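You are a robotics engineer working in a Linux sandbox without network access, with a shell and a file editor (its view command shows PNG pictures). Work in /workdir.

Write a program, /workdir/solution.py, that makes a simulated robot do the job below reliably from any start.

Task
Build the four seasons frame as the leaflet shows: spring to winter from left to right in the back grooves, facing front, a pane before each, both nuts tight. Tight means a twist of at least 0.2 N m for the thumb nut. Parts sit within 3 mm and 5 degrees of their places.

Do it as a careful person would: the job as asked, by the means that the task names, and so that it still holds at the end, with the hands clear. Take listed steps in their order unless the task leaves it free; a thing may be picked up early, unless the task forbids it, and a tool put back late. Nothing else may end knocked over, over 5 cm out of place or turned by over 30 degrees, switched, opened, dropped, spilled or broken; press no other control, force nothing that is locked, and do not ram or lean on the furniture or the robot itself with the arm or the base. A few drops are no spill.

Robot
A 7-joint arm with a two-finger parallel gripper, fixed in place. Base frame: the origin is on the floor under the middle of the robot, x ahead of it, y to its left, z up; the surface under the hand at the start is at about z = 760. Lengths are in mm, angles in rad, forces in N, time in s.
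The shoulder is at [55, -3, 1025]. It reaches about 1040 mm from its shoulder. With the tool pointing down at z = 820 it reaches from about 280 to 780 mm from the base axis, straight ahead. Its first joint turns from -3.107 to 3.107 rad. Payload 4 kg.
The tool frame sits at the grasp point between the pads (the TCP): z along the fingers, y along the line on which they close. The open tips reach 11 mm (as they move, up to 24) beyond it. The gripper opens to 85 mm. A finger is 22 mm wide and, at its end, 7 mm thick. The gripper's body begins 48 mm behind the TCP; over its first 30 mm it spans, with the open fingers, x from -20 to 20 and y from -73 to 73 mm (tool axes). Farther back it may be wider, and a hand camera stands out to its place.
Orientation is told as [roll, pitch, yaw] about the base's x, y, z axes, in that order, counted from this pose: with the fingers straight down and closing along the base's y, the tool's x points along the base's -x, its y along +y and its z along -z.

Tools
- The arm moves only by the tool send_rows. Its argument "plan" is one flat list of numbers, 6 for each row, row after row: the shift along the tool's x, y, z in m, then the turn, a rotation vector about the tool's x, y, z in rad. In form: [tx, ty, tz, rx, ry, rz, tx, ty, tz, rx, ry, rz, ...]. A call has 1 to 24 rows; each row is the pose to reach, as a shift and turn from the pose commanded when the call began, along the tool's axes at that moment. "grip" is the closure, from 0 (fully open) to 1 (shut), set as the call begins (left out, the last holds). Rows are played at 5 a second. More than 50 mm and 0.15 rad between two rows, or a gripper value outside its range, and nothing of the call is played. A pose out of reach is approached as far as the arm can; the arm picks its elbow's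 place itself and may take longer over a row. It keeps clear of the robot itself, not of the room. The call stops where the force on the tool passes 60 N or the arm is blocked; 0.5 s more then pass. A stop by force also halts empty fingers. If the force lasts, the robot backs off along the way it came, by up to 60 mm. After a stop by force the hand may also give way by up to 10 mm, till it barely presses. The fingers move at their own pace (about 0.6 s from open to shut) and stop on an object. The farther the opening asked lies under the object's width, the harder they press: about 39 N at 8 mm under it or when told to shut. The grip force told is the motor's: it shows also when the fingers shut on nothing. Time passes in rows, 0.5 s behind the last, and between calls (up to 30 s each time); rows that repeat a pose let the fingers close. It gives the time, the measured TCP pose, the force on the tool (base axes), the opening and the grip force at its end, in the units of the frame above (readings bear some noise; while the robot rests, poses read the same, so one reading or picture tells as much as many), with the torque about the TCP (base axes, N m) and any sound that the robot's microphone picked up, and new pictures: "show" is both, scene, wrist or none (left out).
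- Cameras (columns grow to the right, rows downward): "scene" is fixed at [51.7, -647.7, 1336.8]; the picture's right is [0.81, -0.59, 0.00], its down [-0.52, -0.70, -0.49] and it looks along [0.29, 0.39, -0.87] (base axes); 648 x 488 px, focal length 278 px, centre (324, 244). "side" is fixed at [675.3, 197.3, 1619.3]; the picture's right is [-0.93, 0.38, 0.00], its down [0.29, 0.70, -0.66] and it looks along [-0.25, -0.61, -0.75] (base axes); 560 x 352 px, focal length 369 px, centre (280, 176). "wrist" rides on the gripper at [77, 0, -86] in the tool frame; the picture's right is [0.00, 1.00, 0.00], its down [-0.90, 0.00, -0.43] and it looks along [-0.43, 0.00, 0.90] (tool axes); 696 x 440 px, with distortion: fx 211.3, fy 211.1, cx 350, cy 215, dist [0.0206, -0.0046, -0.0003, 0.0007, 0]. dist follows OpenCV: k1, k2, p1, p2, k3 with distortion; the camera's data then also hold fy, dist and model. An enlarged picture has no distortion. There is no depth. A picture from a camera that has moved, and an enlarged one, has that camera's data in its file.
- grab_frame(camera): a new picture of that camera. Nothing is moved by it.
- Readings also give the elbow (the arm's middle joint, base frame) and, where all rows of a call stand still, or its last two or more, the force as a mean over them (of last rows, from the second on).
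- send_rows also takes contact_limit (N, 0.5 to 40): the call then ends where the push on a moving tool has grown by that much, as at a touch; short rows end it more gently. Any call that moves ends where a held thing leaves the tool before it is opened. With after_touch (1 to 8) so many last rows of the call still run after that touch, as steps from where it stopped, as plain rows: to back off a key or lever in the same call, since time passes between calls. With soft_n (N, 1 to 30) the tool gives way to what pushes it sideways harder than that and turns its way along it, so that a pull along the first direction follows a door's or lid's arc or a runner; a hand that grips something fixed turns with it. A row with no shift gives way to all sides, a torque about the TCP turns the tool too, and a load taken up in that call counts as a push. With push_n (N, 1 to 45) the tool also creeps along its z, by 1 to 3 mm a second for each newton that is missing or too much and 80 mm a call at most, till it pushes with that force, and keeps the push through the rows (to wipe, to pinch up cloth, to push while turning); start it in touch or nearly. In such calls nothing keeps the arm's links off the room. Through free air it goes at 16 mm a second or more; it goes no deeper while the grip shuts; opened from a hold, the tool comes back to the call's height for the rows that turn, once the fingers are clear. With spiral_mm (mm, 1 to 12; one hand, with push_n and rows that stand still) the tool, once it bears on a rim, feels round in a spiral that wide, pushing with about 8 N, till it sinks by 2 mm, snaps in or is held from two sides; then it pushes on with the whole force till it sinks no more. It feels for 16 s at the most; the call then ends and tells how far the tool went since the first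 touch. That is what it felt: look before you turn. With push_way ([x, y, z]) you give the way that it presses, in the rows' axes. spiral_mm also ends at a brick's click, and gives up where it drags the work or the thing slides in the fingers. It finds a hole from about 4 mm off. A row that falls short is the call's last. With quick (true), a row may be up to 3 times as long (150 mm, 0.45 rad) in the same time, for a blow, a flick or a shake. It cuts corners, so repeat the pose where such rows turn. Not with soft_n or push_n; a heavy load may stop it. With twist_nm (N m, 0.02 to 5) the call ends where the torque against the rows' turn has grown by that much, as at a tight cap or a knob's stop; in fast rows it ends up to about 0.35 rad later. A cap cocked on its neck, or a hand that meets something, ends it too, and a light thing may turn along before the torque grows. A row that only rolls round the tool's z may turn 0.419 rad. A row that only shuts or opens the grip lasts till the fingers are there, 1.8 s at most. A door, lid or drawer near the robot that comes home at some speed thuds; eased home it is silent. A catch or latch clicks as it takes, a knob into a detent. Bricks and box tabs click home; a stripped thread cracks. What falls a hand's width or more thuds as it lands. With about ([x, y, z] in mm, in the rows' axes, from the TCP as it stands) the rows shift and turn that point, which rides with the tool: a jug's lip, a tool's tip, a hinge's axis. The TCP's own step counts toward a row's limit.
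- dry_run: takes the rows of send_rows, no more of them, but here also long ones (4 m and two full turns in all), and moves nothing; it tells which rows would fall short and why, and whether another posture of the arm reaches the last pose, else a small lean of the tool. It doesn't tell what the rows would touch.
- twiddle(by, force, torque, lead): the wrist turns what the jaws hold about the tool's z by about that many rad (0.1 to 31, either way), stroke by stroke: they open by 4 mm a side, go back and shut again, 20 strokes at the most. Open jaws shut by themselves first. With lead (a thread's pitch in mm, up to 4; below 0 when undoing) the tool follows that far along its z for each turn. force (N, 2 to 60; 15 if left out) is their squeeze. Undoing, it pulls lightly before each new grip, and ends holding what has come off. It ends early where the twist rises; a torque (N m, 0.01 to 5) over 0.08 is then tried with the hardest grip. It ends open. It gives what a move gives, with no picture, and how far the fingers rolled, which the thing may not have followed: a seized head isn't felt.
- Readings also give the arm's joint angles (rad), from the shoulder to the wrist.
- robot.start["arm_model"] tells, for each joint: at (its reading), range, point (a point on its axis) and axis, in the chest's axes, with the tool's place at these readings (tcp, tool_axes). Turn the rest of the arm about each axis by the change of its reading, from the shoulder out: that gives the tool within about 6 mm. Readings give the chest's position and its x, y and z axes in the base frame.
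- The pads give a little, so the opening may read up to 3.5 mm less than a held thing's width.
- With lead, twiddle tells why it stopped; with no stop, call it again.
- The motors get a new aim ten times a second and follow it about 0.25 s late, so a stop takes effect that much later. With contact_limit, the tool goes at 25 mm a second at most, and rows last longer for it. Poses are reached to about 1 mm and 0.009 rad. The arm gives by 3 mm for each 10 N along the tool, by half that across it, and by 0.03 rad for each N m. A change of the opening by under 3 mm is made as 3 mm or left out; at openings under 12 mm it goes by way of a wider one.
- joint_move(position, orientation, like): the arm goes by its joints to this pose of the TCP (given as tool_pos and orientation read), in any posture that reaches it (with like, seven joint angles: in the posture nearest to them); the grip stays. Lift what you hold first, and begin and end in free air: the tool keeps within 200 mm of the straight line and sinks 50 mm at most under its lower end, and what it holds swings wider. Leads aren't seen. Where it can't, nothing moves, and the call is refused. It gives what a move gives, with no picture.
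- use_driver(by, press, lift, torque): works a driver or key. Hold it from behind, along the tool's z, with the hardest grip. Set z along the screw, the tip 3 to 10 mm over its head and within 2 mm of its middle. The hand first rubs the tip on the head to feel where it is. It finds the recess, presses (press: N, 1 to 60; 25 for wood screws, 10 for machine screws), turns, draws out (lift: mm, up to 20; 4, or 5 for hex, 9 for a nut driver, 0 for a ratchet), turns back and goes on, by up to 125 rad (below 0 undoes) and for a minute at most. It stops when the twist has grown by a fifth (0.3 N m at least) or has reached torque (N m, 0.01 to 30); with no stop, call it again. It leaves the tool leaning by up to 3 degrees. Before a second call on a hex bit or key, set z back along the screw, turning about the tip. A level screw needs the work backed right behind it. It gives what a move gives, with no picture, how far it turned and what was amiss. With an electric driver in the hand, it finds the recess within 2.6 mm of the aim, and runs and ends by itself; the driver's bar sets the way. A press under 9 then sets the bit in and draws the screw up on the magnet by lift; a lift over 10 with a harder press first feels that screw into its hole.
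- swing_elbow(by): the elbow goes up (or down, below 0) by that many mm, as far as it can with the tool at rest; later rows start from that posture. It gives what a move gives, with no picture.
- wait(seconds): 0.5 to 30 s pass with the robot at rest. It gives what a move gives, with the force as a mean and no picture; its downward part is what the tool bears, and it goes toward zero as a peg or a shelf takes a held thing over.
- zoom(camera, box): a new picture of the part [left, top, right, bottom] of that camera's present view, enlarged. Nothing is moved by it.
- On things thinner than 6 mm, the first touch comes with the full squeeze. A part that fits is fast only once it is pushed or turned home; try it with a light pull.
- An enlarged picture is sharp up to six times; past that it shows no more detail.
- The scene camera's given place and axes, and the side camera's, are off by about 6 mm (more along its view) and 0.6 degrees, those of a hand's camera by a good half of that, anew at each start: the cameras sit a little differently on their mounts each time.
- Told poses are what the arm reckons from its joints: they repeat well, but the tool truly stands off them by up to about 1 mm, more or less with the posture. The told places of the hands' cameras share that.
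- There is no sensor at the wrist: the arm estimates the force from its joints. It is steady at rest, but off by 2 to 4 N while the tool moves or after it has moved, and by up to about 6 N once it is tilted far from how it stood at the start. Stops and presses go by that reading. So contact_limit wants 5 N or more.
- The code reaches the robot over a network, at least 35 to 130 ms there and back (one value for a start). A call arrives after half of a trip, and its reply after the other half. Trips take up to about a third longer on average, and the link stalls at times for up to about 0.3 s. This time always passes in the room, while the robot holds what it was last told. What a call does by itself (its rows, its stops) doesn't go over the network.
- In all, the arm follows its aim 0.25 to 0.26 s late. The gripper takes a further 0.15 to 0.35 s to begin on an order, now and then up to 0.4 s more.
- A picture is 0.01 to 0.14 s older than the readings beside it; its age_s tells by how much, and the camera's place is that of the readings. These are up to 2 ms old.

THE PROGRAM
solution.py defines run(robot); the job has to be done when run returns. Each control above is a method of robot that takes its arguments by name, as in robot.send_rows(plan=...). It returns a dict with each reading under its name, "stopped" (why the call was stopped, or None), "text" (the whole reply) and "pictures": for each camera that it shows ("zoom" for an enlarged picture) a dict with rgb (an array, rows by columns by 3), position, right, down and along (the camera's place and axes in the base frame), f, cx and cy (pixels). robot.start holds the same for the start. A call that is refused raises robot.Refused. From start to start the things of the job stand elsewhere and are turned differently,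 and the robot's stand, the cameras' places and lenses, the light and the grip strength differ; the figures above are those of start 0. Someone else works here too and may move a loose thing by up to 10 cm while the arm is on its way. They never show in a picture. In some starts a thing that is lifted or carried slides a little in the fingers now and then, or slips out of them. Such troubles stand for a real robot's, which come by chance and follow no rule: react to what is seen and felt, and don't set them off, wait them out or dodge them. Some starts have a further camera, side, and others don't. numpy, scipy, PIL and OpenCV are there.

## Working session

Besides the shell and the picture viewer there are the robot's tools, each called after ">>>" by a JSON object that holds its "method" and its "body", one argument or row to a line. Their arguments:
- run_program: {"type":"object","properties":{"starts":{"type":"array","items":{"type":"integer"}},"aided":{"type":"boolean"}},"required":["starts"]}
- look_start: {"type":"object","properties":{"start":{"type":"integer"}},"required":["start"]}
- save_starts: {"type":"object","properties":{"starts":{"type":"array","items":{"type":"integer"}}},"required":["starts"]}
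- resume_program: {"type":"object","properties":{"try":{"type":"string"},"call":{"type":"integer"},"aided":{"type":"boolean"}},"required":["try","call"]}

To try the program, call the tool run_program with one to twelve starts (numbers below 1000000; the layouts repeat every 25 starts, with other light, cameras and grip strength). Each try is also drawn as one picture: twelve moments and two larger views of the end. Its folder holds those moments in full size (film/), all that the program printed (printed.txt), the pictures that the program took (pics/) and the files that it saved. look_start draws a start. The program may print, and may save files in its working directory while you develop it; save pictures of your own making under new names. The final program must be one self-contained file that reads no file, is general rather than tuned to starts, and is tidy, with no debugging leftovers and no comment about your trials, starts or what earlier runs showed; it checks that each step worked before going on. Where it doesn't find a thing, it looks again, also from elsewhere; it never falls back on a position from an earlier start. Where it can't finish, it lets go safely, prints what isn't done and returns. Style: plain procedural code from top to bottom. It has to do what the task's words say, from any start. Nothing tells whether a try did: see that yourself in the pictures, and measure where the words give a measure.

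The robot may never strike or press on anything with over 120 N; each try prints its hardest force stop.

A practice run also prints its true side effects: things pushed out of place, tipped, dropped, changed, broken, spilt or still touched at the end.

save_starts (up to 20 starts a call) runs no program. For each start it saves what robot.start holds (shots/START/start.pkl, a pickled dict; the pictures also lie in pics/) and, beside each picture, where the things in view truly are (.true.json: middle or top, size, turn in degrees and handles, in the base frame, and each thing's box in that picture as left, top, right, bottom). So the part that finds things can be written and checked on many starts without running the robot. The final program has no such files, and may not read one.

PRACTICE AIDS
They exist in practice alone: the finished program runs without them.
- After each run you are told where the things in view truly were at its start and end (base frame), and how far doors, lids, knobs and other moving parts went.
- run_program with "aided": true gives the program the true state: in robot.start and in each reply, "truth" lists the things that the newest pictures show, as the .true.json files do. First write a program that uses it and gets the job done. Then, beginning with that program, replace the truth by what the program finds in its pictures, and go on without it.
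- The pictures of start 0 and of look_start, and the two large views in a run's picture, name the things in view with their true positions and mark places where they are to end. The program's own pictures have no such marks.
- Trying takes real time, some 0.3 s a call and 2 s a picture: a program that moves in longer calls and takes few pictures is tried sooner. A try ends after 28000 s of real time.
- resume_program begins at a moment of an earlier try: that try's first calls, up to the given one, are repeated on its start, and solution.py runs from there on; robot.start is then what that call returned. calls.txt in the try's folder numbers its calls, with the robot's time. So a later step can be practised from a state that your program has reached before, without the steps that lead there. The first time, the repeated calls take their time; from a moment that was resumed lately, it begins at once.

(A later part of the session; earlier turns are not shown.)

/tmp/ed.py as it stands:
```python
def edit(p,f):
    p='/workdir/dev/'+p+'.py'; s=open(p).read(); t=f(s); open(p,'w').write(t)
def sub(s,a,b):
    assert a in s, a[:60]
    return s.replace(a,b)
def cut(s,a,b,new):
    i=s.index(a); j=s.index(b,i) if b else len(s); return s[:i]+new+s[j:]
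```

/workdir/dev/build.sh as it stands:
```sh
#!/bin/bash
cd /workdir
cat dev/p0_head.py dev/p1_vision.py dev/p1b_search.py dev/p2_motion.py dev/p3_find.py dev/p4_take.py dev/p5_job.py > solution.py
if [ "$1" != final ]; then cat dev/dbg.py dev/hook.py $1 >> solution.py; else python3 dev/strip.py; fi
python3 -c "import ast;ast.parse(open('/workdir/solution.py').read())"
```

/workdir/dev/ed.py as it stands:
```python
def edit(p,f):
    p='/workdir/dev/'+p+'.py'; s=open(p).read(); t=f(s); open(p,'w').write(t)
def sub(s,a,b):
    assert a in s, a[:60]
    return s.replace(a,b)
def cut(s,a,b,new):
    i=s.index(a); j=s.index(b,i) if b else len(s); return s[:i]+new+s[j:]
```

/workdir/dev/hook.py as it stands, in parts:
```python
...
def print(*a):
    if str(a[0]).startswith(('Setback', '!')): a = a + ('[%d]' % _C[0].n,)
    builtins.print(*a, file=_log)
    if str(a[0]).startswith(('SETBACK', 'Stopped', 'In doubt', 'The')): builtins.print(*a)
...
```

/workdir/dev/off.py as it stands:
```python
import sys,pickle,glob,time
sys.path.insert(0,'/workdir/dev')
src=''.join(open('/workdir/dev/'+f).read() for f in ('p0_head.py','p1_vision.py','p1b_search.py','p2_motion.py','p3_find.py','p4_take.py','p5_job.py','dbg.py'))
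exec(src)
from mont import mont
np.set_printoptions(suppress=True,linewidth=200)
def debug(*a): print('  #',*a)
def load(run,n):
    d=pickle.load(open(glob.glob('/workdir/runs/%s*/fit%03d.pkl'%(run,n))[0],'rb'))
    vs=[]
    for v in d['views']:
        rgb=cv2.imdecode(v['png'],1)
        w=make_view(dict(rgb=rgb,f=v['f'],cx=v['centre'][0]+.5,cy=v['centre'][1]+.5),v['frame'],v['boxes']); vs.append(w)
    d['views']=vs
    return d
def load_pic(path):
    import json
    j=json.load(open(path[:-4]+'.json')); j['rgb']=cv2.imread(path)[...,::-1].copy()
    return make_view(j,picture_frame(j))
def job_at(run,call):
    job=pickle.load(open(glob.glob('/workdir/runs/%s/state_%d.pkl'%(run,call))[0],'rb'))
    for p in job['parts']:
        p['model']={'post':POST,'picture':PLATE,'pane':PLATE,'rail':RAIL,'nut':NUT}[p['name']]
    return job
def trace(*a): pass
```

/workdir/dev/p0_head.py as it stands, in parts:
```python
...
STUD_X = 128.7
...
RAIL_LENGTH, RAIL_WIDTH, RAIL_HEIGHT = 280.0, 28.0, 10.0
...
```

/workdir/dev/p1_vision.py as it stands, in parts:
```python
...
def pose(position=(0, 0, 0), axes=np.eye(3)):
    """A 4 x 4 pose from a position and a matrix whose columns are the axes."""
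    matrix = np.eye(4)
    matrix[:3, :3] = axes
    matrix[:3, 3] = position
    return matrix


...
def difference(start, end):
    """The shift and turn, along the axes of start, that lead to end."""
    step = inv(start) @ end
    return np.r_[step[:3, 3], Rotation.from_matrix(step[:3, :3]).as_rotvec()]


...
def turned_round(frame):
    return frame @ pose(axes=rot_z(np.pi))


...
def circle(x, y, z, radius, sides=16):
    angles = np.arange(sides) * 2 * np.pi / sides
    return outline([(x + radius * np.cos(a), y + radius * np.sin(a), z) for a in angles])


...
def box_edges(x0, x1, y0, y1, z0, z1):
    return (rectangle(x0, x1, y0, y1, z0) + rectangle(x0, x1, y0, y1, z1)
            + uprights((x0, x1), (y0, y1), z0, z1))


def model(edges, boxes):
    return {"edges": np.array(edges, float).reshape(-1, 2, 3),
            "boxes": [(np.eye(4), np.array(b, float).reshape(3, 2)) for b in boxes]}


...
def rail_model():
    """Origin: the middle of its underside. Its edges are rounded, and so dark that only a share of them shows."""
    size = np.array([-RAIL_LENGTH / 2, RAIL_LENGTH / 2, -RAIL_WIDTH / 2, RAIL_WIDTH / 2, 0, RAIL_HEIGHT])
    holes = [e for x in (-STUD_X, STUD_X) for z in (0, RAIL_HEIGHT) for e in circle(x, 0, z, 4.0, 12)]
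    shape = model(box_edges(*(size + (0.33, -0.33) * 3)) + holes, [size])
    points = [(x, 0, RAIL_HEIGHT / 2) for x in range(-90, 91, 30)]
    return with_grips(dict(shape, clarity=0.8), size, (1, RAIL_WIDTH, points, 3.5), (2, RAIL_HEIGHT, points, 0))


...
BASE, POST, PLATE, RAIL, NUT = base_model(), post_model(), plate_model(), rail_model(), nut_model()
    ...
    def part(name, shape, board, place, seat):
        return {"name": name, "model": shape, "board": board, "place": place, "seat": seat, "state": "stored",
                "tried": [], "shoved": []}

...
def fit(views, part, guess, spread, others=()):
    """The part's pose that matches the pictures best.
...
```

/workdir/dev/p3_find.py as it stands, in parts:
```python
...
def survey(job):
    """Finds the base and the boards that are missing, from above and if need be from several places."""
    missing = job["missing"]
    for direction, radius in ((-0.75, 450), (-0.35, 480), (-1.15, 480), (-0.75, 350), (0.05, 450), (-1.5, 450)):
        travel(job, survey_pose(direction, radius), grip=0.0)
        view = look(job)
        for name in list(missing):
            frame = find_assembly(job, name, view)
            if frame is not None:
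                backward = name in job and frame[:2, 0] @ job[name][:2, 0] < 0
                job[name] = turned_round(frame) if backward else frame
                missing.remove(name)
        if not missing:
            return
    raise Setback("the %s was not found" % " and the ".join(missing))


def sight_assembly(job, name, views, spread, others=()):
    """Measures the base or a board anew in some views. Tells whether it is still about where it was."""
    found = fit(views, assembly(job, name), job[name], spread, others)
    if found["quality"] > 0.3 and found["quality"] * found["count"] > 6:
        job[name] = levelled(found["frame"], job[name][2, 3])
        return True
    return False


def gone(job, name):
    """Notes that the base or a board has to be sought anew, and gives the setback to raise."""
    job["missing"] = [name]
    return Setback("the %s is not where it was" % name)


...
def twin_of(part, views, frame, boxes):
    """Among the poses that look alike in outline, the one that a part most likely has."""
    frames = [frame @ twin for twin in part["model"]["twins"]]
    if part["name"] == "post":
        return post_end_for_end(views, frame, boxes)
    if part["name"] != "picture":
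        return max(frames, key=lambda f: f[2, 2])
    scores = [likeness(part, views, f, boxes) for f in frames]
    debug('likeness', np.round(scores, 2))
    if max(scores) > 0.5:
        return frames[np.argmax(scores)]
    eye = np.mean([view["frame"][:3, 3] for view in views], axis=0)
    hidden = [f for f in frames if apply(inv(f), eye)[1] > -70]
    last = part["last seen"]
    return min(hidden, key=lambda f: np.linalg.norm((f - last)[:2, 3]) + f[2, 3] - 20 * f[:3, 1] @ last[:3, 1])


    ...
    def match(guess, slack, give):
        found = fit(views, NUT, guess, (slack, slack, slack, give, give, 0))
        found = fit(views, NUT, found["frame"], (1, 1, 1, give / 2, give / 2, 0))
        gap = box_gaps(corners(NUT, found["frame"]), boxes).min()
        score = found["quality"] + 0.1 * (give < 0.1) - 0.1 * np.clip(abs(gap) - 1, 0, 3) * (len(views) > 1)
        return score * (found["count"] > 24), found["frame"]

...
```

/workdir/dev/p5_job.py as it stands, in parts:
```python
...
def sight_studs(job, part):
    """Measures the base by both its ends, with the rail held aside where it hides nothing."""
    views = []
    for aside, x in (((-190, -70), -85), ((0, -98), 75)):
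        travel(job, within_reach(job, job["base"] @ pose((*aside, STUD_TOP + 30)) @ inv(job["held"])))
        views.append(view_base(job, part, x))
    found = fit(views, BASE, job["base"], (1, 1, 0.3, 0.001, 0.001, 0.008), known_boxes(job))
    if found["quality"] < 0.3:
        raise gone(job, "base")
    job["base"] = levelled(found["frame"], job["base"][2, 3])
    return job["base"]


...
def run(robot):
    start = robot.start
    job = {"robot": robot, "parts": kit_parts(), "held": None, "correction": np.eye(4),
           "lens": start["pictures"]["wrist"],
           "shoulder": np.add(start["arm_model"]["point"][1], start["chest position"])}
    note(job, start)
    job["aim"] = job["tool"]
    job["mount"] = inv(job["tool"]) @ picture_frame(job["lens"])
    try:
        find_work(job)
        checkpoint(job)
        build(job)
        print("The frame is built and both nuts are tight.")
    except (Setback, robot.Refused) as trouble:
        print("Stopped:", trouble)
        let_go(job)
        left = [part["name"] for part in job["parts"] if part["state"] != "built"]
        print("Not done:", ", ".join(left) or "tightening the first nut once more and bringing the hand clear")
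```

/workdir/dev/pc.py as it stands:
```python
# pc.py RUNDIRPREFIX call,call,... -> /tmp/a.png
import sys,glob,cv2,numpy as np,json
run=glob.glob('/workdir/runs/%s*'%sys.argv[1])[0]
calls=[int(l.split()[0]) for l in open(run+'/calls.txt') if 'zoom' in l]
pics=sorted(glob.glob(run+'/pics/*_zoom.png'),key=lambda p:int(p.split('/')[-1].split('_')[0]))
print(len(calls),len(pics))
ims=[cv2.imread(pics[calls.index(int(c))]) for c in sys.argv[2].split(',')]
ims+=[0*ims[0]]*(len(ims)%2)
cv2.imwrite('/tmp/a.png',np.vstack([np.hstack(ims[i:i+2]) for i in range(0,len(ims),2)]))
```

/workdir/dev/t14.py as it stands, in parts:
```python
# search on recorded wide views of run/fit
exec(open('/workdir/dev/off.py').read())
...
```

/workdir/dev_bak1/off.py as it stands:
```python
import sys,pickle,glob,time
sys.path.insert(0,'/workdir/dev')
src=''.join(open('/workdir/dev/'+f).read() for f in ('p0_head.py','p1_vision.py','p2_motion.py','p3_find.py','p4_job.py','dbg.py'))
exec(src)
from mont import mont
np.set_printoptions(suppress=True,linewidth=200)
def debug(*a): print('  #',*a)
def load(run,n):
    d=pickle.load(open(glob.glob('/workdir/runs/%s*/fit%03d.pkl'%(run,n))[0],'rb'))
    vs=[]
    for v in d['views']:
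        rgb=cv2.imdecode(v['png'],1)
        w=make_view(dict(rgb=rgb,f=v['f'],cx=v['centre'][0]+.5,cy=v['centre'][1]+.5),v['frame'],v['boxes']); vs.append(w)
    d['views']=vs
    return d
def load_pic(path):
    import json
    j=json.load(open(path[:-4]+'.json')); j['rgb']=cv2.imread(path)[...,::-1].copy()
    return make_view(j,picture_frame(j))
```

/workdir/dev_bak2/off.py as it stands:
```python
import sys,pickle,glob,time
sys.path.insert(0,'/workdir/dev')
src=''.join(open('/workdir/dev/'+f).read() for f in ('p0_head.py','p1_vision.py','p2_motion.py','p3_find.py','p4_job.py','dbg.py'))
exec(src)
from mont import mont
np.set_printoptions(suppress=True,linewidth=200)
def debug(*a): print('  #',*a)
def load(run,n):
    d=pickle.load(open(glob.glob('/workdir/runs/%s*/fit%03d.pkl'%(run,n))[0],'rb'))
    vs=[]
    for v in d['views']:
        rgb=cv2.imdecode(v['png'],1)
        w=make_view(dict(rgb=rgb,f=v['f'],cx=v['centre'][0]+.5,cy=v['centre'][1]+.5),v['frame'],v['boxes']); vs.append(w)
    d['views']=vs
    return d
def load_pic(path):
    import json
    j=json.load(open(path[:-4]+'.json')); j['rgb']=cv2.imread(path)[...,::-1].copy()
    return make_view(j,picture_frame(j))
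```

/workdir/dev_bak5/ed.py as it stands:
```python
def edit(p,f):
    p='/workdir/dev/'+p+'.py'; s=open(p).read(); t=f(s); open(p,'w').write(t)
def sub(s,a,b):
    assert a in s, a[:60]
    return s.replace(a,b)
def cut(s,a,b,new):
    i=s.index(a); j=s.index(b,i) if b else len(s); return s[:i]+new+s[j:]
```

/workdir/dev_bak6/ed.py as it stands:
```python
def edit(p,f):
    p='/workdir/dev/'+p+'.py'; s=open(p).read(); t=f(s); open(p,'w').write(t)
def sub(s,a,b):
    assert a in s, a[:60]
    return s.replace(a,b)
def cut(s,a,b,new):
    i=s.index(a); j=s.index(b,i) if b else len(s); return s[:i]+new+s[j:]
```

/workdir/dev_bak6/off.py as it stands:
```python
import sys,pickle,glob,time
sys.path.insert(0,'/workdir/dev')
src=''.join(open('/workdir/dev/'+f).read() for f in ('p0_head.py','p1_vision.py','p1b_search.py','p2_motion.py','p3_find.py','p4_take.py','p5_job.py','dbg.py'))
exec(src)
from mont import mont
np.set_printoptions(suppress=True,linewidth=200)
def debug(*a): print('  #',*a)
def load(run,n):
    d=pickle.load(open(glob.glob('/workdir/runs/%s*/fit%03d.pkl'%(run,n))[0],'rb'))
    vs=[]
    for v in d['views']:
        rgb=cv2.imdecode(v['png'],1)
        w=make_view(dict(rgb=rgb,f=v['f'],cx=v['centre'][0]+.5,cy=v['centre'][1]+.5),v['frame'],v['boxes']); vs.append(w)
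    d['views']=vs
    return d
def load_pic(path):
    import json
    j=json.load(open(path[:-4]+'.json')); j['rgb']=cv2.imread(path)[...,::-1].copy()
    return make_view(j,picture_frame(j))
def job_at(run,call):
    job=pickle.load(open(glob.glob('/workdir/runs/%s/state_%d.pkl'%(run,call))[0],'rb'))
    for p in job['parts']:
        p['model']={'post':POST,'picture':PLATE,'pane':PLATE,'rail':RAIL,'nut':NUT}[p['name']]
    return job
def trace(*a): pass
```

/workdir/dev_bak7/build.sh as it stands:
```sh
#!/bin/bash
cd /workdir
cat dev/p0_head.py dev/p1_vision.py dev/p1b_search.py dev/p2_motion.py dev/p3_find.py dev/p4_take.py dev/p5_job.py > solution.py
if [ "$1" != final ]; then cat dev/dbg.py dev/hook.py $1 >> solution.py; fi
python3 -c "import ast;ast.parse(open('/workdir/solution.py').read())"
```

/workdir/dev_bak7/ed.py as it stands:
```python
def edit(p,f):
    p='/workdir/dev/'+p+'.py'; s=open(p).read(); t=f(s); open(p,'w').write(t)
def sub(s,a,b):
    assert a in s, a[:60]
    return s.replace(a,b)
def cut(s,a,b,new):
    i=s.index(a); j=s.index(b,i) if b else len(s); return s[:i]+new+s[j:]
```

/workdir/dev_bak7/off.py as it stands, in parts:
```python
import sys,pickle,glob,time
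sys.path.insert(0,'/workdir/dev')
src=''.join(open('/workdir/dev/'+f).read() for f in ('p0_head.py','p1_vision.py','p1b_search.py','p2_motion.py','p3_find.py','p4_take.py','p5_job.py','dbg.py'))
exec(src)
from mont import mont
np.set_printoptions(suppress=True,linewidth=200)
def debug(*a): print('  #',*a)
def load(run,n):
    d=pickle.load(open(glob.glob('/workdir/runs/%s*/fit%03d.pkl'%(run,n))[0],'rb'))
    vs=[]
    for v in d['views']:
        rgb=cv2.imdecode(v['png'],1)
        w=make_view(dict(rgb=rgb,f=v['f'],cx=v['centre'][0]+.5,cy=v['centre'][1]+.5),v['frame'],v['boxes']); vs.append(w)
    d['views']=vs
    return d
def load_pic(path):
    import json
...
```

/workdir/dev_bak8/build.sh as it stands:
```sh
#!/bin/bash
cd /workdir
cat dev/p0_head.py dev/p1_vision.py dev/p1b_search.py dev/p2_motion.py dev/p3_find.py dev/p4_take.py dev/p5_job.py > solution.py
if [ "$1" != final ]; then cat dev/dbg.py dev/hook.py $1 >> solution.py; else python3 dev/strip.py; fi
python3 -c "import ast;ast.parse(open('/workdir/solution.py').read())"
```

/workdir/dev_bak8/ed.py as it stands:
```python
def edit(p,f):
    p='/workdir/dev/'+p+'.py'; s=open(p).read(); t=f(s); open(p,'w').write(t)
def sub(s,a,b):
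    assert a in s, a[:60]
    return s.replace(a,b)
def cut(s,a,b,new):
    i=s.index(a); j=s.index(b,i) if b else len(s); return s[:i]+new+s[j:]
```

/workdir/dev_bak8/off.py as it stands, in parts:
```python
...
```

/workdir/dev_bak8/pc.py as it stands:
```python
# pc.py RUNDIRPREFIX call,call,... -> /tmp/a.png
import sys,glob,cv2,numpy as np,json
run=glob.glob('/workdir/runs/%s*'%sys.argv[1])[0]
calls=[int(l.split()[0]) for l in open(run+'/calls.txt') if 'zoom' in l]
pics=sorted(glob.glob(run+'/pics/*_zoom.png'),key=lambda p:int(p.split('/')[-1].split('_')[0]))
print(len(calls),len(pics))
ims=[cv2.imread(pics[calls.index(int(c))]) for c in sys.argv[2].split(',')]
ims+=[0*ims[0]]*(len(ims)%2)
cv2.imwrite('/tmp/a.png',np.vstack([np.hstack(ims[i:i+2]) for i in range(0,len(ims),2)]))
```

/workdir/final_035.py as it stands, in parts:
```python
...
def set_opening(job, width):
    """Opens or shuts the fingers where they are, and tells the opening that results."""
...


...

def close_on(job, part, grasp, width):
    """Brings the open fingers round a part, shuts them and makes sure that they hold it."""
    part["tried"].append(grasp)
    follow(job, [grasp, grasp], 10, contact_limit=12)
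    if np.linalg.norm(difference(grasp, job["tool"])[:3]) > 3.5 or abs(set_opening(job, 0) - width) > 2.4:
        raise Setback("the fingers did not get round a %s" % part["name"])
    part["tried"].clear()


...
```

View /tmp/a.png

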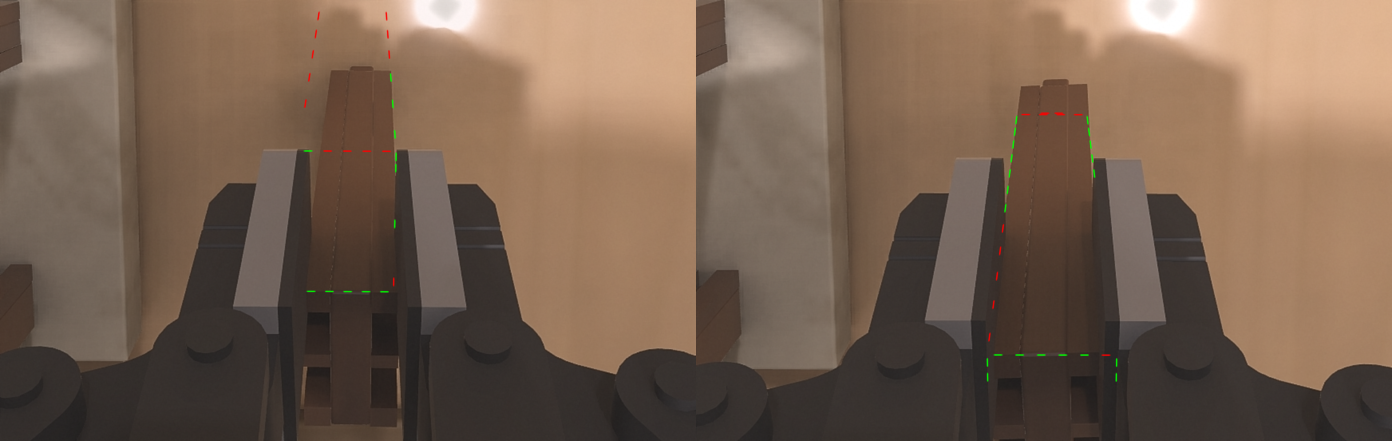

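```bash
cd /workdir && ls -d dev_bak*; grep -A7 "^def rail_model" dev_bak6/p1_vision.py; cat > dev/t23.py <<'EOF'
import sys, re, glob
exec(open('/workdir/dev/off.py').read())
def variant(inset):
    size = np.array([-RAIL_LENGTH / 2, RAIL_LENGTH / 2, -RAIL_WIDTH / 2, RAIL_WIDTH / 2, 0, RAIL_HEIGHT])
    holes = [e for x in (-STUD_X, STUD_X) for z in (0, RAIL_HEIGHT) for e in circle(x, 0, z, 4.0, 12)]
    s = size + (inset, -inset) * 3
    return dict(RAIL, **model(box_edges(*s) + holes, [s]))
V = [RAIL, variant(0), variant(.33)]
res = {}
for dd in sorted(glob.glob('/workdir/runs/031_*') + glob.glob('/workdir/runs/029_*') + glob.glob('/workdir/runs/036_*')):
    for l in open(dd + '/log.txt'):
        m = re.match(r'\s*fit(\d+) (sight_stored|looks_seated|match_loose|measure_held) ', l)
        if not m: continue
        raw = pickle.load(open(dd + '/fit%03d.pkl' % int(m.group(1)), 'rb'))
        if 'clarity' not in raw['part']: continue
        d = load(dd.split('/')[-1], int(m.group(1)))
        fs = [fit(d['views'], v, d['guess'], d['spread'], d['others']) for v in V]
        res.setdefault(m.group(2), []).append([(f['quality'], f['count'], *np.abs(difference(d['guess'], f['frame'])[:3]), np.abs(difference(d['guess'], f['frame'])[3:]).max()) for f in fs])
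for k, r in res.items():
    r = np.array(r); print(k, len(r))
    for i, name in enumerate(('now', 'inset0', 'inset.33')):
        print('  ', name, 'q', np.sort(r[:, i, 0]).round(2)[[0, 1, 2, len(r) // 2, -1]], 'n', np.median(r[:, i, 1]), 'max dev', r[:, i, 2:].max(0).round(2), 'median', np.median(r[:, i, 2:], axis=0).round(2))
EOF
python3 dev/t23.py; python3 dev/pc.py 035_start1023 59,63,73,79,83,89
```

```text
dev_bak1
dev_bak2
dev_bak3
dev_bak4
dev_bak5
dev_bak6
dev_bak7
dev_bak8
def rail_model():
    """Origin: the middle of its underside."""
    size = (-RAIL_LENGTH / 2, RAIL_LENGTH / 2, -RAIL_WIDTH / 2, RAIL_WIDTH / 2, 0, RAIL_HEIGHT)
    holes = [e for x in (-STUD_X, STUD_X) for z in (0, RAIL_HEIGHT) for e in circle(x, 0, z, 4.0, 12)]
    points = [(x, 0, RAIL_HEIGHT / 2) for x in range(-90, 91, 30)]
    return with_grips(model(box_edges(*size) + holes, [size]), size,
                      (1, RAIL_WIDTH, points, 3.5), (2, RAIL_HEIGHT, points, 0))

sight_stored 26
   now q [0.   0.   0.   0.13 1.09] n 0.5 max dev [0.32 0.11 0.03 0.01] median [0.02 0.   0.   0.  ]
   inset0 q [0.35 0.37 0.39 0.5  0.73] n 54.5 max dev [0.6  1.55 0.23 0.01] median [0.1  0.26 0.13 0.  ]
   inset.33 q [0.31 0.47 0.47 0.6  0.72] n 56.0 max dev [0.46 1.69 0.21 0.02] median [0.15 0.25 0.07 0.  ]
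looks_seated 26
   now q [0.78 0.85 0.92 0.99 1.1 ] n 9.0 max dev [0.2  0.89 1.22 0.01] median [0.06 0.35 0.63 0.  ]
   inset0 q [0.71 0.73 0.79 0.86 0.96] n 61.0 max dev [0.62 1.1  1.59 0.01] median [0.16 0.47 1.02 0.  ]
   inset.33 q [0.68 0.73 0.73 0.83 0.92] n 62.0 max dev [2.34 1.02 3.97 0.02] median [1.51 0.42 1.95 0.01]
match_loose 26
   now q [0.7  0.71 0.72 0.94 1.06] n 48.0 max dev [0.06 0.17 0.17 0.01] median [0.01 0.01 0.02 0.  ]
   inset0 q [0.47 0.47 0.48 0.58 0.76] n 234.5 max dev [0.44 1.52 1.39 0.09] median [0.08 0.27 0.27 0.03]
   inset.33 q [0.51 0.51 0.52 0.61 0.88] n 247.0 max dev [0.18 1.1  1.16 0.1 ] median [0.07 0.19 0.36 0.02]
measure_held 145
   now q [0.  0.  0.  0.  0.8] n 0.0 max dev [0.39 0.05 0.   0.01] median [0. 0. 0. 0.]
   inset0 q [0.11 0.12 0.15 0.58 0.75] n 44.0 max dev [9.2  0.97 0.27 0.19] median [0.   0.16 0.04 0.06]
   inset.33 q [0.11 0.11 0.12 0.47 0.79] n 44.0 max dev [7.4  1.01 0.2  0.2 ] median [0.   0.2  0.03 0.05]
136 136
```

View /tmp/a.png

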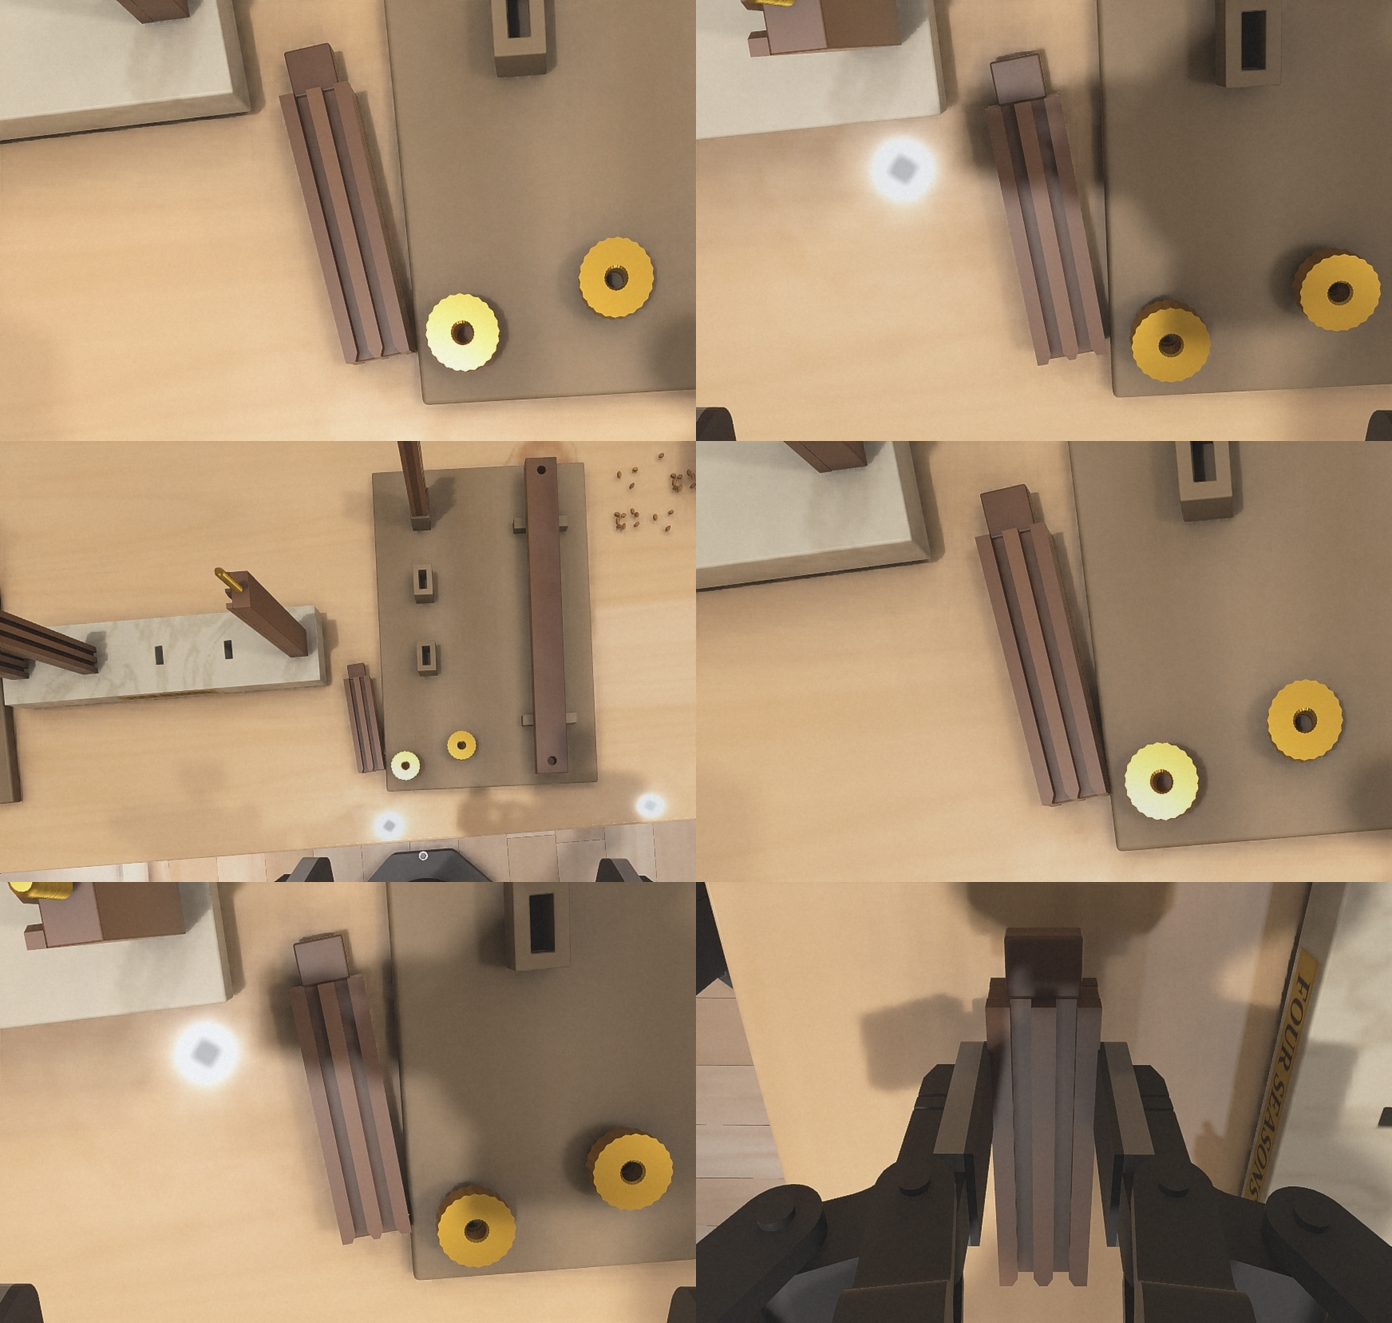

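```bash
cd /workdir && python3 - <<'EOF'
exec(open('/workdir/dev/ed.py').read())
def f(s):
    s = sub(s, 'size = np.array([-RAIL_LENGTH / 2, RAIL_LENGTH / 2, -RAIL_WIDTH / 2, RAIL_WIDTH / 2, 0, RAIL_HEIGHT])', 'size = (-RAIL_LENGTH / 2, RAIL_LENGTH / 2, -RAIL_WIDTH / 2, RAIL_WIDTH / 2, 0, RAIL_HEIGHT)')
    return sub(s, 'box_edges(*(size + (0.33, -0.33) * 3))', 'box_edges(*size)')
edit('p1_vision', f)
def f(s):
    s = sub(s, '''    frames = [frame @ twin for twin in part["model"]["twins"]]
''', '''    frames, last = [frame @ twin for twin in part["model"]["twins"]], part["last seen"]
''')
    s = sub(s, 'return max(frames, key=lambda f: f[2, 2])', 'return max(frames, key=lambda f: f[2, 2] + 0.01 * f[:3, 0] @ last[:3, 0])')
    return sub(s, '''    last = part["last seen"]
''', '')
edit('p3_find', f)
EOF
cat > solution.py <<'EOF'
def run(robot):
    s = robot.start
    print({k: s[k] for k in ("stopped", "tool_pos", "orientation", "ft_force", "wrist_torque", "width")})
    s = robot.send_rows(plan=[0.0] * 6, grip=1.0)
    print({k: s[k] for k in ("stopped", "tool_pos", "ft_force", "wrist_torque", "width")})
EOF
```

```text
(no output)
```

>>> {"method": "resume_program", "body": {
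  "try": "035_start1023",
  "call": 66
}}

```text
start 1023: the program ran to its end; ended at 107 s after 1 calls; force stops 1, the hardest at 71 N; side effects: none; picture: runs/037_start1023/film.png
truly, at the start (base frame, mm): frame post middle [285.0, -449.0, 821.0], turned -137.0 degrees; frame post middle [331.0, -499.0, 821.0], turned -137.0 degrees; frame post middle [377.0, -549.0, 821.0], turned -137.0 degrees; spring picture middle [657.0, -176.0, 811.0], turned -134.0 degrees; clear pane middle [629.0, -15.0, 811.0], turned -134.0 degrees; summer picture middle [562.0, -84.0, 811.0], turned -134.0 degrees; clear pane middle [676.0, -61.0, 811.0], turned -134.0 degrees; autumn picture middle [705.0, -222.0, 811.0], turned -134.0 degrees; clear pane middle [724.0, -107.0, 811.0], turned -134.0 degrees; winter picture middle [610.0, -130.0, 811.0], turned -134.0 degrees; clear pane middle [771.0, -153.0, 811.0], turned -134.0 degrees; top rail middle [224.0, -545.0, 781.0], turned -47.0 degrees; thumb nut middle [239.0, -361.0, 774.0], turned -138.0 degrees; thumb nut middle [209.0, -409.0, 774.0], turned 23.0 degrees; frame base middle [470.0, -293.0, 824.0], turned -135.0 degrees; frame post board middle [265.0, -508.0, 772.0], turned -137.0 degrees
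truly, at the end (base frame, mm): frame post middle [515.0, -248.0, 817.0], turned -135.0 degrees; frame post middle [295.0, -371.0, 767.0], turned -118.0 degrees; frame post middle [376.0, -549.0, 821.0], turned -137.0 degrees; spring picture middle [657.0, -176.0, 811.0], turned -134.0 degrees; clear pane middle [629.0, -15.0, 811.0], turned -134.0 degrees; summer picture middle [562.0, -84.0, 811.0], turned -134.0 degrees; clear pane middle [676.0, -61.0, 811.0], turned -134.0 degrees; autumn picture middle [705.0, -222.0, 811.0], turned -134.0 degrees; clear pane middle [724.0, -107.0, 811.0], turned -134.0 degrees; winter picture middle [610.0, -130.0, 811.0], turned -134.0 degrees; clear pane middle [771.0, -153.0, 811.0], turned -134.0 degrees; top rail middle [224.0, -546.0, 781.0], turned -47.0 degrees; thumb nut middle [234.0, -363.0, 774.0], turned -136.0 degrees; thumb nut middle [207.0, -410.0, 774.0], turned 24.0 degrees; frame post board middle [264.0, -510.0, 772.0], turned -137.0 degrees; frame base middle [470.0, -293.0, 824.0], turned -135.0 degrees
{'stopped': None, 'tool_pos': [272.1, -343.5, 793.8], 'orientation': [-0.002, 0.002, -0.695], 'ft_force': [1.1, -2.1, 6.1], 'wrist_torque': [0.25, -0.02, 0.13], 'width': 37.6}
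{'stopped': 'stopped in row 1: the force on the tool passed its limit at 71 N (the readings are from after the stop); the commanded pose is now the measured one', 'tool_pos': [270.9, -345.8, 797.8], 'ft_force': [-0.3, -1.1, 1.4], 'wrist_torque': [0.32, 0.12, 0.06], 'width': 0.0}
```

```bash
cd /workdir && cat > solution.py <<'EOF'
def run(robot):
    for w in (28, 24, 0):
        s = robot.send_rows(plan=[0.0] * 6, grip=1 - w / 85)
        print({k: s[k] for k in ("stopped", "tool_pos", "ft_force", "width", "grasp_force", "time")})
EOF
```

```text
(no output)
```

>>> {"method": "resume_program", "body": {
  "try": "035_start1023",
  "call": 66
}}

```text
start 1023: the program ran to its end; ended at 109 s after 3 calls; force stops 0; side effects: frame post1 is still touched; picture: runs/038_start1023/film.png
truly, at the start (base frame, mm): frame post middle [285.0, -449.0, 821.0], turned -137.0 degrees; frame post middle [331.0, -499.0, 821.0], turned -137.0 degrees; frame post middle [377.0, -549.0, 821.0], turned -137.0 degrees; spring picture middle [657.0, -176.0, 811.0], turned -134.0 degrees; clear pane middle [629.0, -15.0, 811.0], turned -134.0 degrees; summer picture middle [562.0, -84.0, 811.0], turned -134.0 degrees; clear pane middle [676.0, -61.0, 811.0], turned -134.0 degrees; autumn picture middle [705.0, -222.0, 811.0], turned -134.0 degrees; clear pane middle [724.0, -107.0, 811.0], turned -134.0 degrees; winter picture middle [610.0, -130.0, 811.0], turned -134.0 degrees; clear pane middle [771.0, -153.0, 811.0], turned -134.0 degrees; top rail middle [224.0, -545.0, 781.0], turned -47.0 degrees; thumb nut middle [239.0, -361.0, 774.0], turned -138.0 degrees; thumb nut middle [209.0, -409.0, 774.0], turned 23.0 degrees; frame base middle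 [470.0, -293.0, 824.0], turned -135.0 degrees; frame post board middle [265.0, -508.0, 772.0], turned -137.0 degrees
truly, at the end (base frame, mm): frame post middle [515.0, -248.0, 817.0], turned -135.0 degrees; frame post middle [299.0, -366.0, 767.0], turned -125.0 degrees; frame post middle [377.0, -549.0, 821.0], turned -137.0 degrees; spring picture middle [657.0, -176.0, 811.0], turned -134.0 degrees; clear pane middle [629.0, -15.0, 811.0], turned -134.0 degrees; summer picture middle [562.0, -84.0, 811.0], turned -134.0 degrees; clear pane middle [676.0, -61.0, 811.0], turned -134.0 degrees; autumn picture middle [705.0, -222.0, 811.0], turned -134.0 degrees; clear pane middle [724.0, -107.0, 811.0], turned -134.0 degrees; winter picture middle [610.0, -130.0, 811.0], turned -134.0 degrees; clear pane middle [771.0, -153.0, 811.0], turned -134.0 degrees; top rail middle [224.0, -545.0, 781.0], turned -47.0 degrees; thumb nut middle [233.0, -362.0, 774.0], turned -141.0 degrees; thumb nut middle [209.0, -409.0, 774.0], turned 23.0 degrees; frame post board middle [265.0, -508.0, 772.0], turned -137.0 degrees; frame base middle [470.0, -293.0, 824.0], turned -135.0 degrees
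{'stopped': None, 'tool_pos': [271.0, -343.7, 795.8], 'ft_force': [-0.5, 0.3, 9.5], 'width': 27.3, 'grasp_force': 3.0, 'time': 106.9}
{'stopped': 'stopped in row 1: the held thing left the tool; the commanded pose is now the measured one', 'tool_pos': [270.5, -342.2, 791.6], 'ft_force': [-0.6, -0.1, 0.7], 'width': 29.6, 'grasp_force': 2.5, 'time': 108.4}
{'stopped': None, 'tool_pos': [270.6, -342.3, 791.8], 'ft_force': [-0.5, -0.1, 1.2], 'width': 23.9, 'grasp_force': 35.8, 'time': 109.3}
```

```bash
cd /workdir && cp final_035.py solution.py && python3 - <<'EOF'
exec(open('/workdir/dev/ed.py').read())
def f(s):
    s = sub(s, '''    if np.linalg.norm(difference(grasp, job["tool"])[:3]) > 3.5 or abs(set_opening(job, 0) - width) > 2.4:
''', '''    if np.linalg.norm(difference(grasp, job["tool"])[:3]) > 3.5 or abs(shut_gently(job, width) - width) > 2.4:
''')
    return sub(s, '''def close_on(''', '''def shut_gently(job, width):
    """Shuts the fingers, on a thick part first only to its width, and tells the opening that results."""
    if width > 12:
        set_opening(job, width)
    return set_opening(job, 0)


def close_on(''')
edit('p4_take', f)
import re, glob, numpy as np
R = {}
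for d in glob.glob('runs/028_*') + glob.glob('runs/029_*') + glob.glob('runs/031_*') + glob.glob('runs/036_*'):
    for l in open(d + '/log.txt'):
        m = re.match(r'\s*fit(\d+) (sight_studs|nut_height|looks_seated|sight_stored|calibrate|set_nut_on_stud|take_nut) q=([\d.]+) n=(\d+)', l)
        if m and int(m.group(4)) > 10: R.setdefault(m.group(2), []).append((float(m.group(3)), d[5:].replace('_start', '/'), int(m.group(1))))
for k, v in R.items(): print(k, len(v), 'median', sorted(v)[len(v) // 2][0], sorted(v)[:6])
EOF
cat dev/v.py | head -5; python3 dev/v.py 036_start1018 349
```

```text
calibrate 280 median 0.68 [(0.37, '029/312', 11), (0.53, '036/1018', 13), (0.54, '028/308', 8), (0.54, '029/308', 8), (0.54, '029/308', 13), (0.54, '029/314', 11)]
sight_stored 466 median 0.69 [(0.28, '028/307', 71), (0.29, '029/312', 20), (0.32, '028/302', 73), (0.33, '029/312', 15), (0.34, '028/309', 71), (0.37, '028/305', 71)]
looks_seated 434 median 0.8 [(0.32, '028/305', 140), (0.33, '028/305', 206), (0.33, '028/305', 272), (0.33, '028/308', 610), (0.34, '028/305', 74), (0.34, '028/308', 270)]
take_nut 110 median 0.66 [(0.01, '031/326', 533), (0.02, '029/308', 77), (0.02, '029/312', 121), (0.03, '028/300', 92), (0.03, '028/301', 89), (0.03, '028/309', 83)]
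set_nut_on_stud 72 median 0.62 [(0.56, '029/308', 86), (0.56, '029/312', 128), (0.56, '029/314', 121), (0.57, '029/314', 126), (0.57, '031/325', 612), (0.58, '028/302', 80)]
nut_height 168 median 0.63 [(0.06, '031/330', 371), (0.09, '031/323', 284), (0.1, '031/323', 288), (0.1, '031/323', 301), (0.1, '031/331', 623), (0.11, '029/309', 84)]
sight_studs 32 median 0.55 [(0.36, '031/328', 457), (0.37, '036/1018', 349), (0.42, '031/331', 609), (0.43, '029/317', 221), (0.45, '031/330', 352), (0.45, '036/1017', 170)]
exec(open('/workdir/dev/off.py').read())
run,n=sys.argv[1],int(sys.argv[2])
d=load(run,n)
fs=[]
for i,v in enumerate(d['views']):
```

View /tmp/a.png

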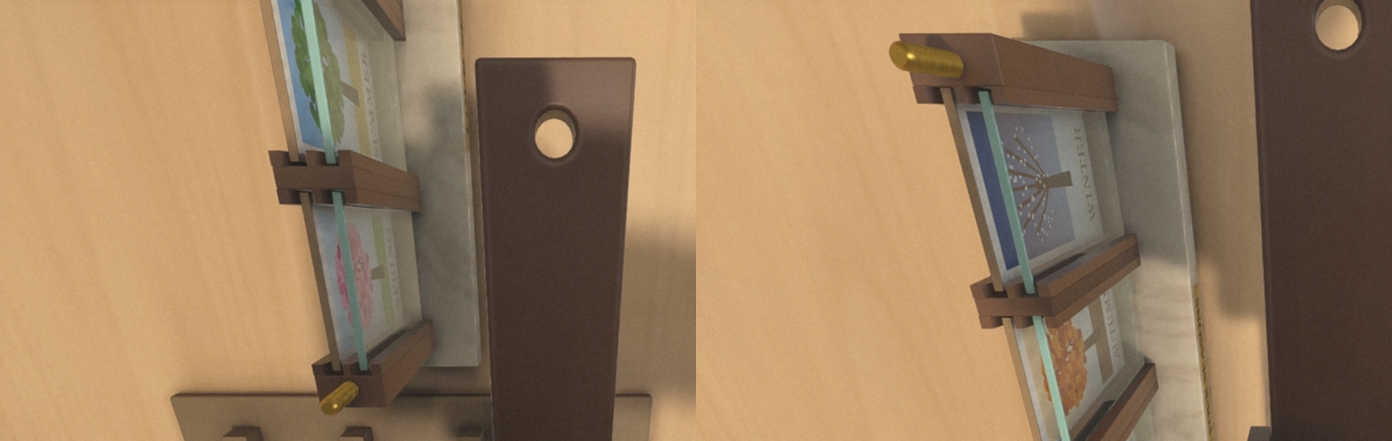

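```bash
cd /workdir && cat > dev/t24.py <<'EOF'
import sys, re, glob, json
exec(open('/workdir/dev/off.py').read())
run='/workdir/runs/035_start1018'
calls=[l.split()[:2] for l in open(run+'/calls.txt') if 'zoom' in l]
pics=sorted(glob.glob(run+'/pics/*_zoom.json'),key=lambda p:int(p.split('/')[-1].split('_')[0]))
print('wide views', [c for c,p in zip(calls,pics) if json.load(open(p))['f']<225])
for run, n in (('036_start1018', 349), ('031_start328', 457), ('036_start1017', 170)):
    d = load(run, n)
    print(run, [round(float(fit(d['views'], BASE, d['guess'] @ pose(s), d['spread'], [(d['guess'] @ pose(s) @ inv(d['guess']) @ f, l) for f, l in d['others']])['quality']), 2) for s in ((0, 0, 0), (8, 0, 0), (-20, 0, 0), (40, 0, 0), (0, 8, 0), (0, -20, 0), (15, 15, 0))])
R = {}
for dd in glob.glob('runs/028_*') + glob.glob('runs/029_*') + glob.glob('runs/036_*'):
    L = open(dd + '/log.txt').read().splitlines()
    for i, l in enumerate(L):
        m = re.match(r'\s*fit(\d+) (sight_assembly|looks_seated) q=([\d.]+) n=(\d+) \[.*? (\S+) *\] yaw', l)
        if not m: continue
        k = m.group(2)
        if k == 'sight_assembly':
            if 'sight_stored' in L[i + 1]: k = 'board'
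            elif 'aligned' in L[i + 1] or 'Setback' in L[i + 1]: k = 'base'
            else: continue
        else: k += ' %d' % (round(float(m.group(5)) / 14) * 14)
        R.setdefault(k, []).append((float(m.group(3)), int(m.group(4)), dd[5:].replace('_start', '/')))
for k, v in R.items(): print(k, len(v), 'median', sorted(v)[len(v) // 2][0], sorted(v)[:6])
EOF
python3 dev/t24.py
```

```text
wide views [['3', '6.6'], ['323', '503.2'], ['350', '550.7'], ['401', '845.6']]
036_start1018 [0.37, 0.16, 0.24, 0.19, 0.16, 0.09, 0.08]
031_start328 [0.36, 0.22, 0.26, 0.26, 0.15, 0.08, 0.08]
036_start1017 [0.45, 0.19, 0.2, 0.19, 0.2, 0.07, 0.09]
board 336 median 0.56 [(0.34, 97, '028/307'), (0.35, 62, '029/312'), (0.36, 69, '029/312'), (0.37, 96, '029/316'), (0.38, 100, '029/315'), (0.39, 96, '028/302')]
base 400 median 0.6 [(0.36, 17, '036/1019'), (0.37, 31, '028/307'), (0.37, 100, '036/1018'), (0.4, 33, '029/312'), (0.4, 51, '028/306'), (0.41, 134, '029/308')]
looks_seated 770 84 median 0.8 [(0.71, 35, '029/314'), (0.73, 35, '028/301'), (0.75, 32, '028/302'), (0.76, 32, '028/307'), (0.76, 32, '028/307'), (0.76, 32, '029/314')]
looks_seated 784 222 median 0.81 [(0.62, 44, '028/305'), (0.63, 45, '029/314'), (0.64, 61, '029/309'), (0.66, 41, '029/314'), (0.66, 43, '029/315'), (0.66, 46, '029/315')]
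looks_seated 868 38 median 0.47 [(0.32, 54, '028/305'), (0.33, 51, '028/308'), (0.33, 54, '028/305'), (0.33, 54, '028/305'), (0.34, 51, '028/308'), (0.34, 53, '028/305')]
```

```bash
cd /workdir && python3 - <<'EOF'
exec(open('/workdir/dev/ed.py').read())
def f(s):
    s = sub(s, '''    """Finds the base and the boards that are missing, from above and if need be from several places."""
''', '''    """Finds the base and the boards that are missing, from above and if need be from several places.

    If one turns out not to have moved, the close views of it are merely poor, and less is asked of them from then on.
    """
''')
    s = cut(s, '''                backward = name in job''', '''                missing.remove(name)''', '''                if name in job:
                    frame = frame if frame[:2, 0] @ job[name][:2, 0] > 0 else turned_round(frame)
                    if np.linalg.norm(difference(job[name], frame)[:3]) < 2.5:
                        job["least quality"] = max(job["least quality"] - 0.05, 0.15)
                job[name] = frame
''')
    return sub(s, '''if found["quality"] > 0.3 and found["quality"] * found["count"] > 6:''', '''if found["quality"] * min(found["count"] / 20, 1) > job["least quality"]:''')
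edit('p3_find', f)
def f(s):
    s = sub(s, '''    if found["quality"] < 0.3:
        raise gone(job, "base")''', '''    if found["quality"] < job["least quality"]:
        raise gone(job, "base")''')
    return sub(s, '''"correction": np.eye(4),
''', '''"correction": np.eye(4), "least quality": 0.3,
''')
edit('p5_job', f)
EOF
cat dev/x_nd.py | head -60
```

```text
def twiddle(job, angle, torque, **options):
    set_opening(job, 40)
def screw_down(job, part, stopped):
    glide(job, [raised(job["aim"], 50)], grip=closure(44))
    return True


# practice only: opens the fingers once on the way with some parts, to exercise the recovery
_travel = travel; _D = {}
def travel(job, goal, **options):
    if job['held'] is not None:
        if not _D:
            rng = _D['rng'] = np.random.default_rng(int(abs(job['correction'][0, 3]) * 1e6) % 100000)
            _D['which'] = [k for k, p in enumerate([.3] * 3 + [.6] * 8 + [.7, .6, .6]) if rng.random() < p]
        index = [p is job['part'] for p in job['parts']].index(True)
        if index in _D['which'] and not job['part'].get('dropped'):
            job['part']['dropped'] = True
            a, b = clear_above(job, job['aim']), clear_above(job, goal)
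            share = float(np.clip(_D['rng'].uniform(-0.1, 1.2), 0, 1))
            glide(job, [a, shifted(a, difference(a, b) * share)])
            print('! drop', index, job['part']['name'], '%.1f' % share)
            set_opening(job, job['width'] + 14); set_opening(job, 0)
    return _travel(job, goal, **options)
_fit_part = fit_part
def fit_part(job, part):
    part['n'] = part.get('n', 0) + 1
    if part['n'] > 14 or job['reply']['time'] > 2000: raise SystemExit('gave up on a ' + part['name'])
    return _fit_part(job, part)
def build(job):
    try:
        for part in job["parts"]:
            if part["state"] != "built":
                install(job, part)
    except SystemExit as e:
        raise Setback(str(e))
```

```bash
cd /workdir && sed 's/\[.3\] \* 3 + \[.6\] \* 8 + \[.7, .6, .6\]/[.4] * 3 + [.15] * 8 + [1, .4, .4]/' dev/x_nd.py > dev/x_nd2.py && bash dev/build.sh dev/x_nd2.py
```

```text
(no output)
```

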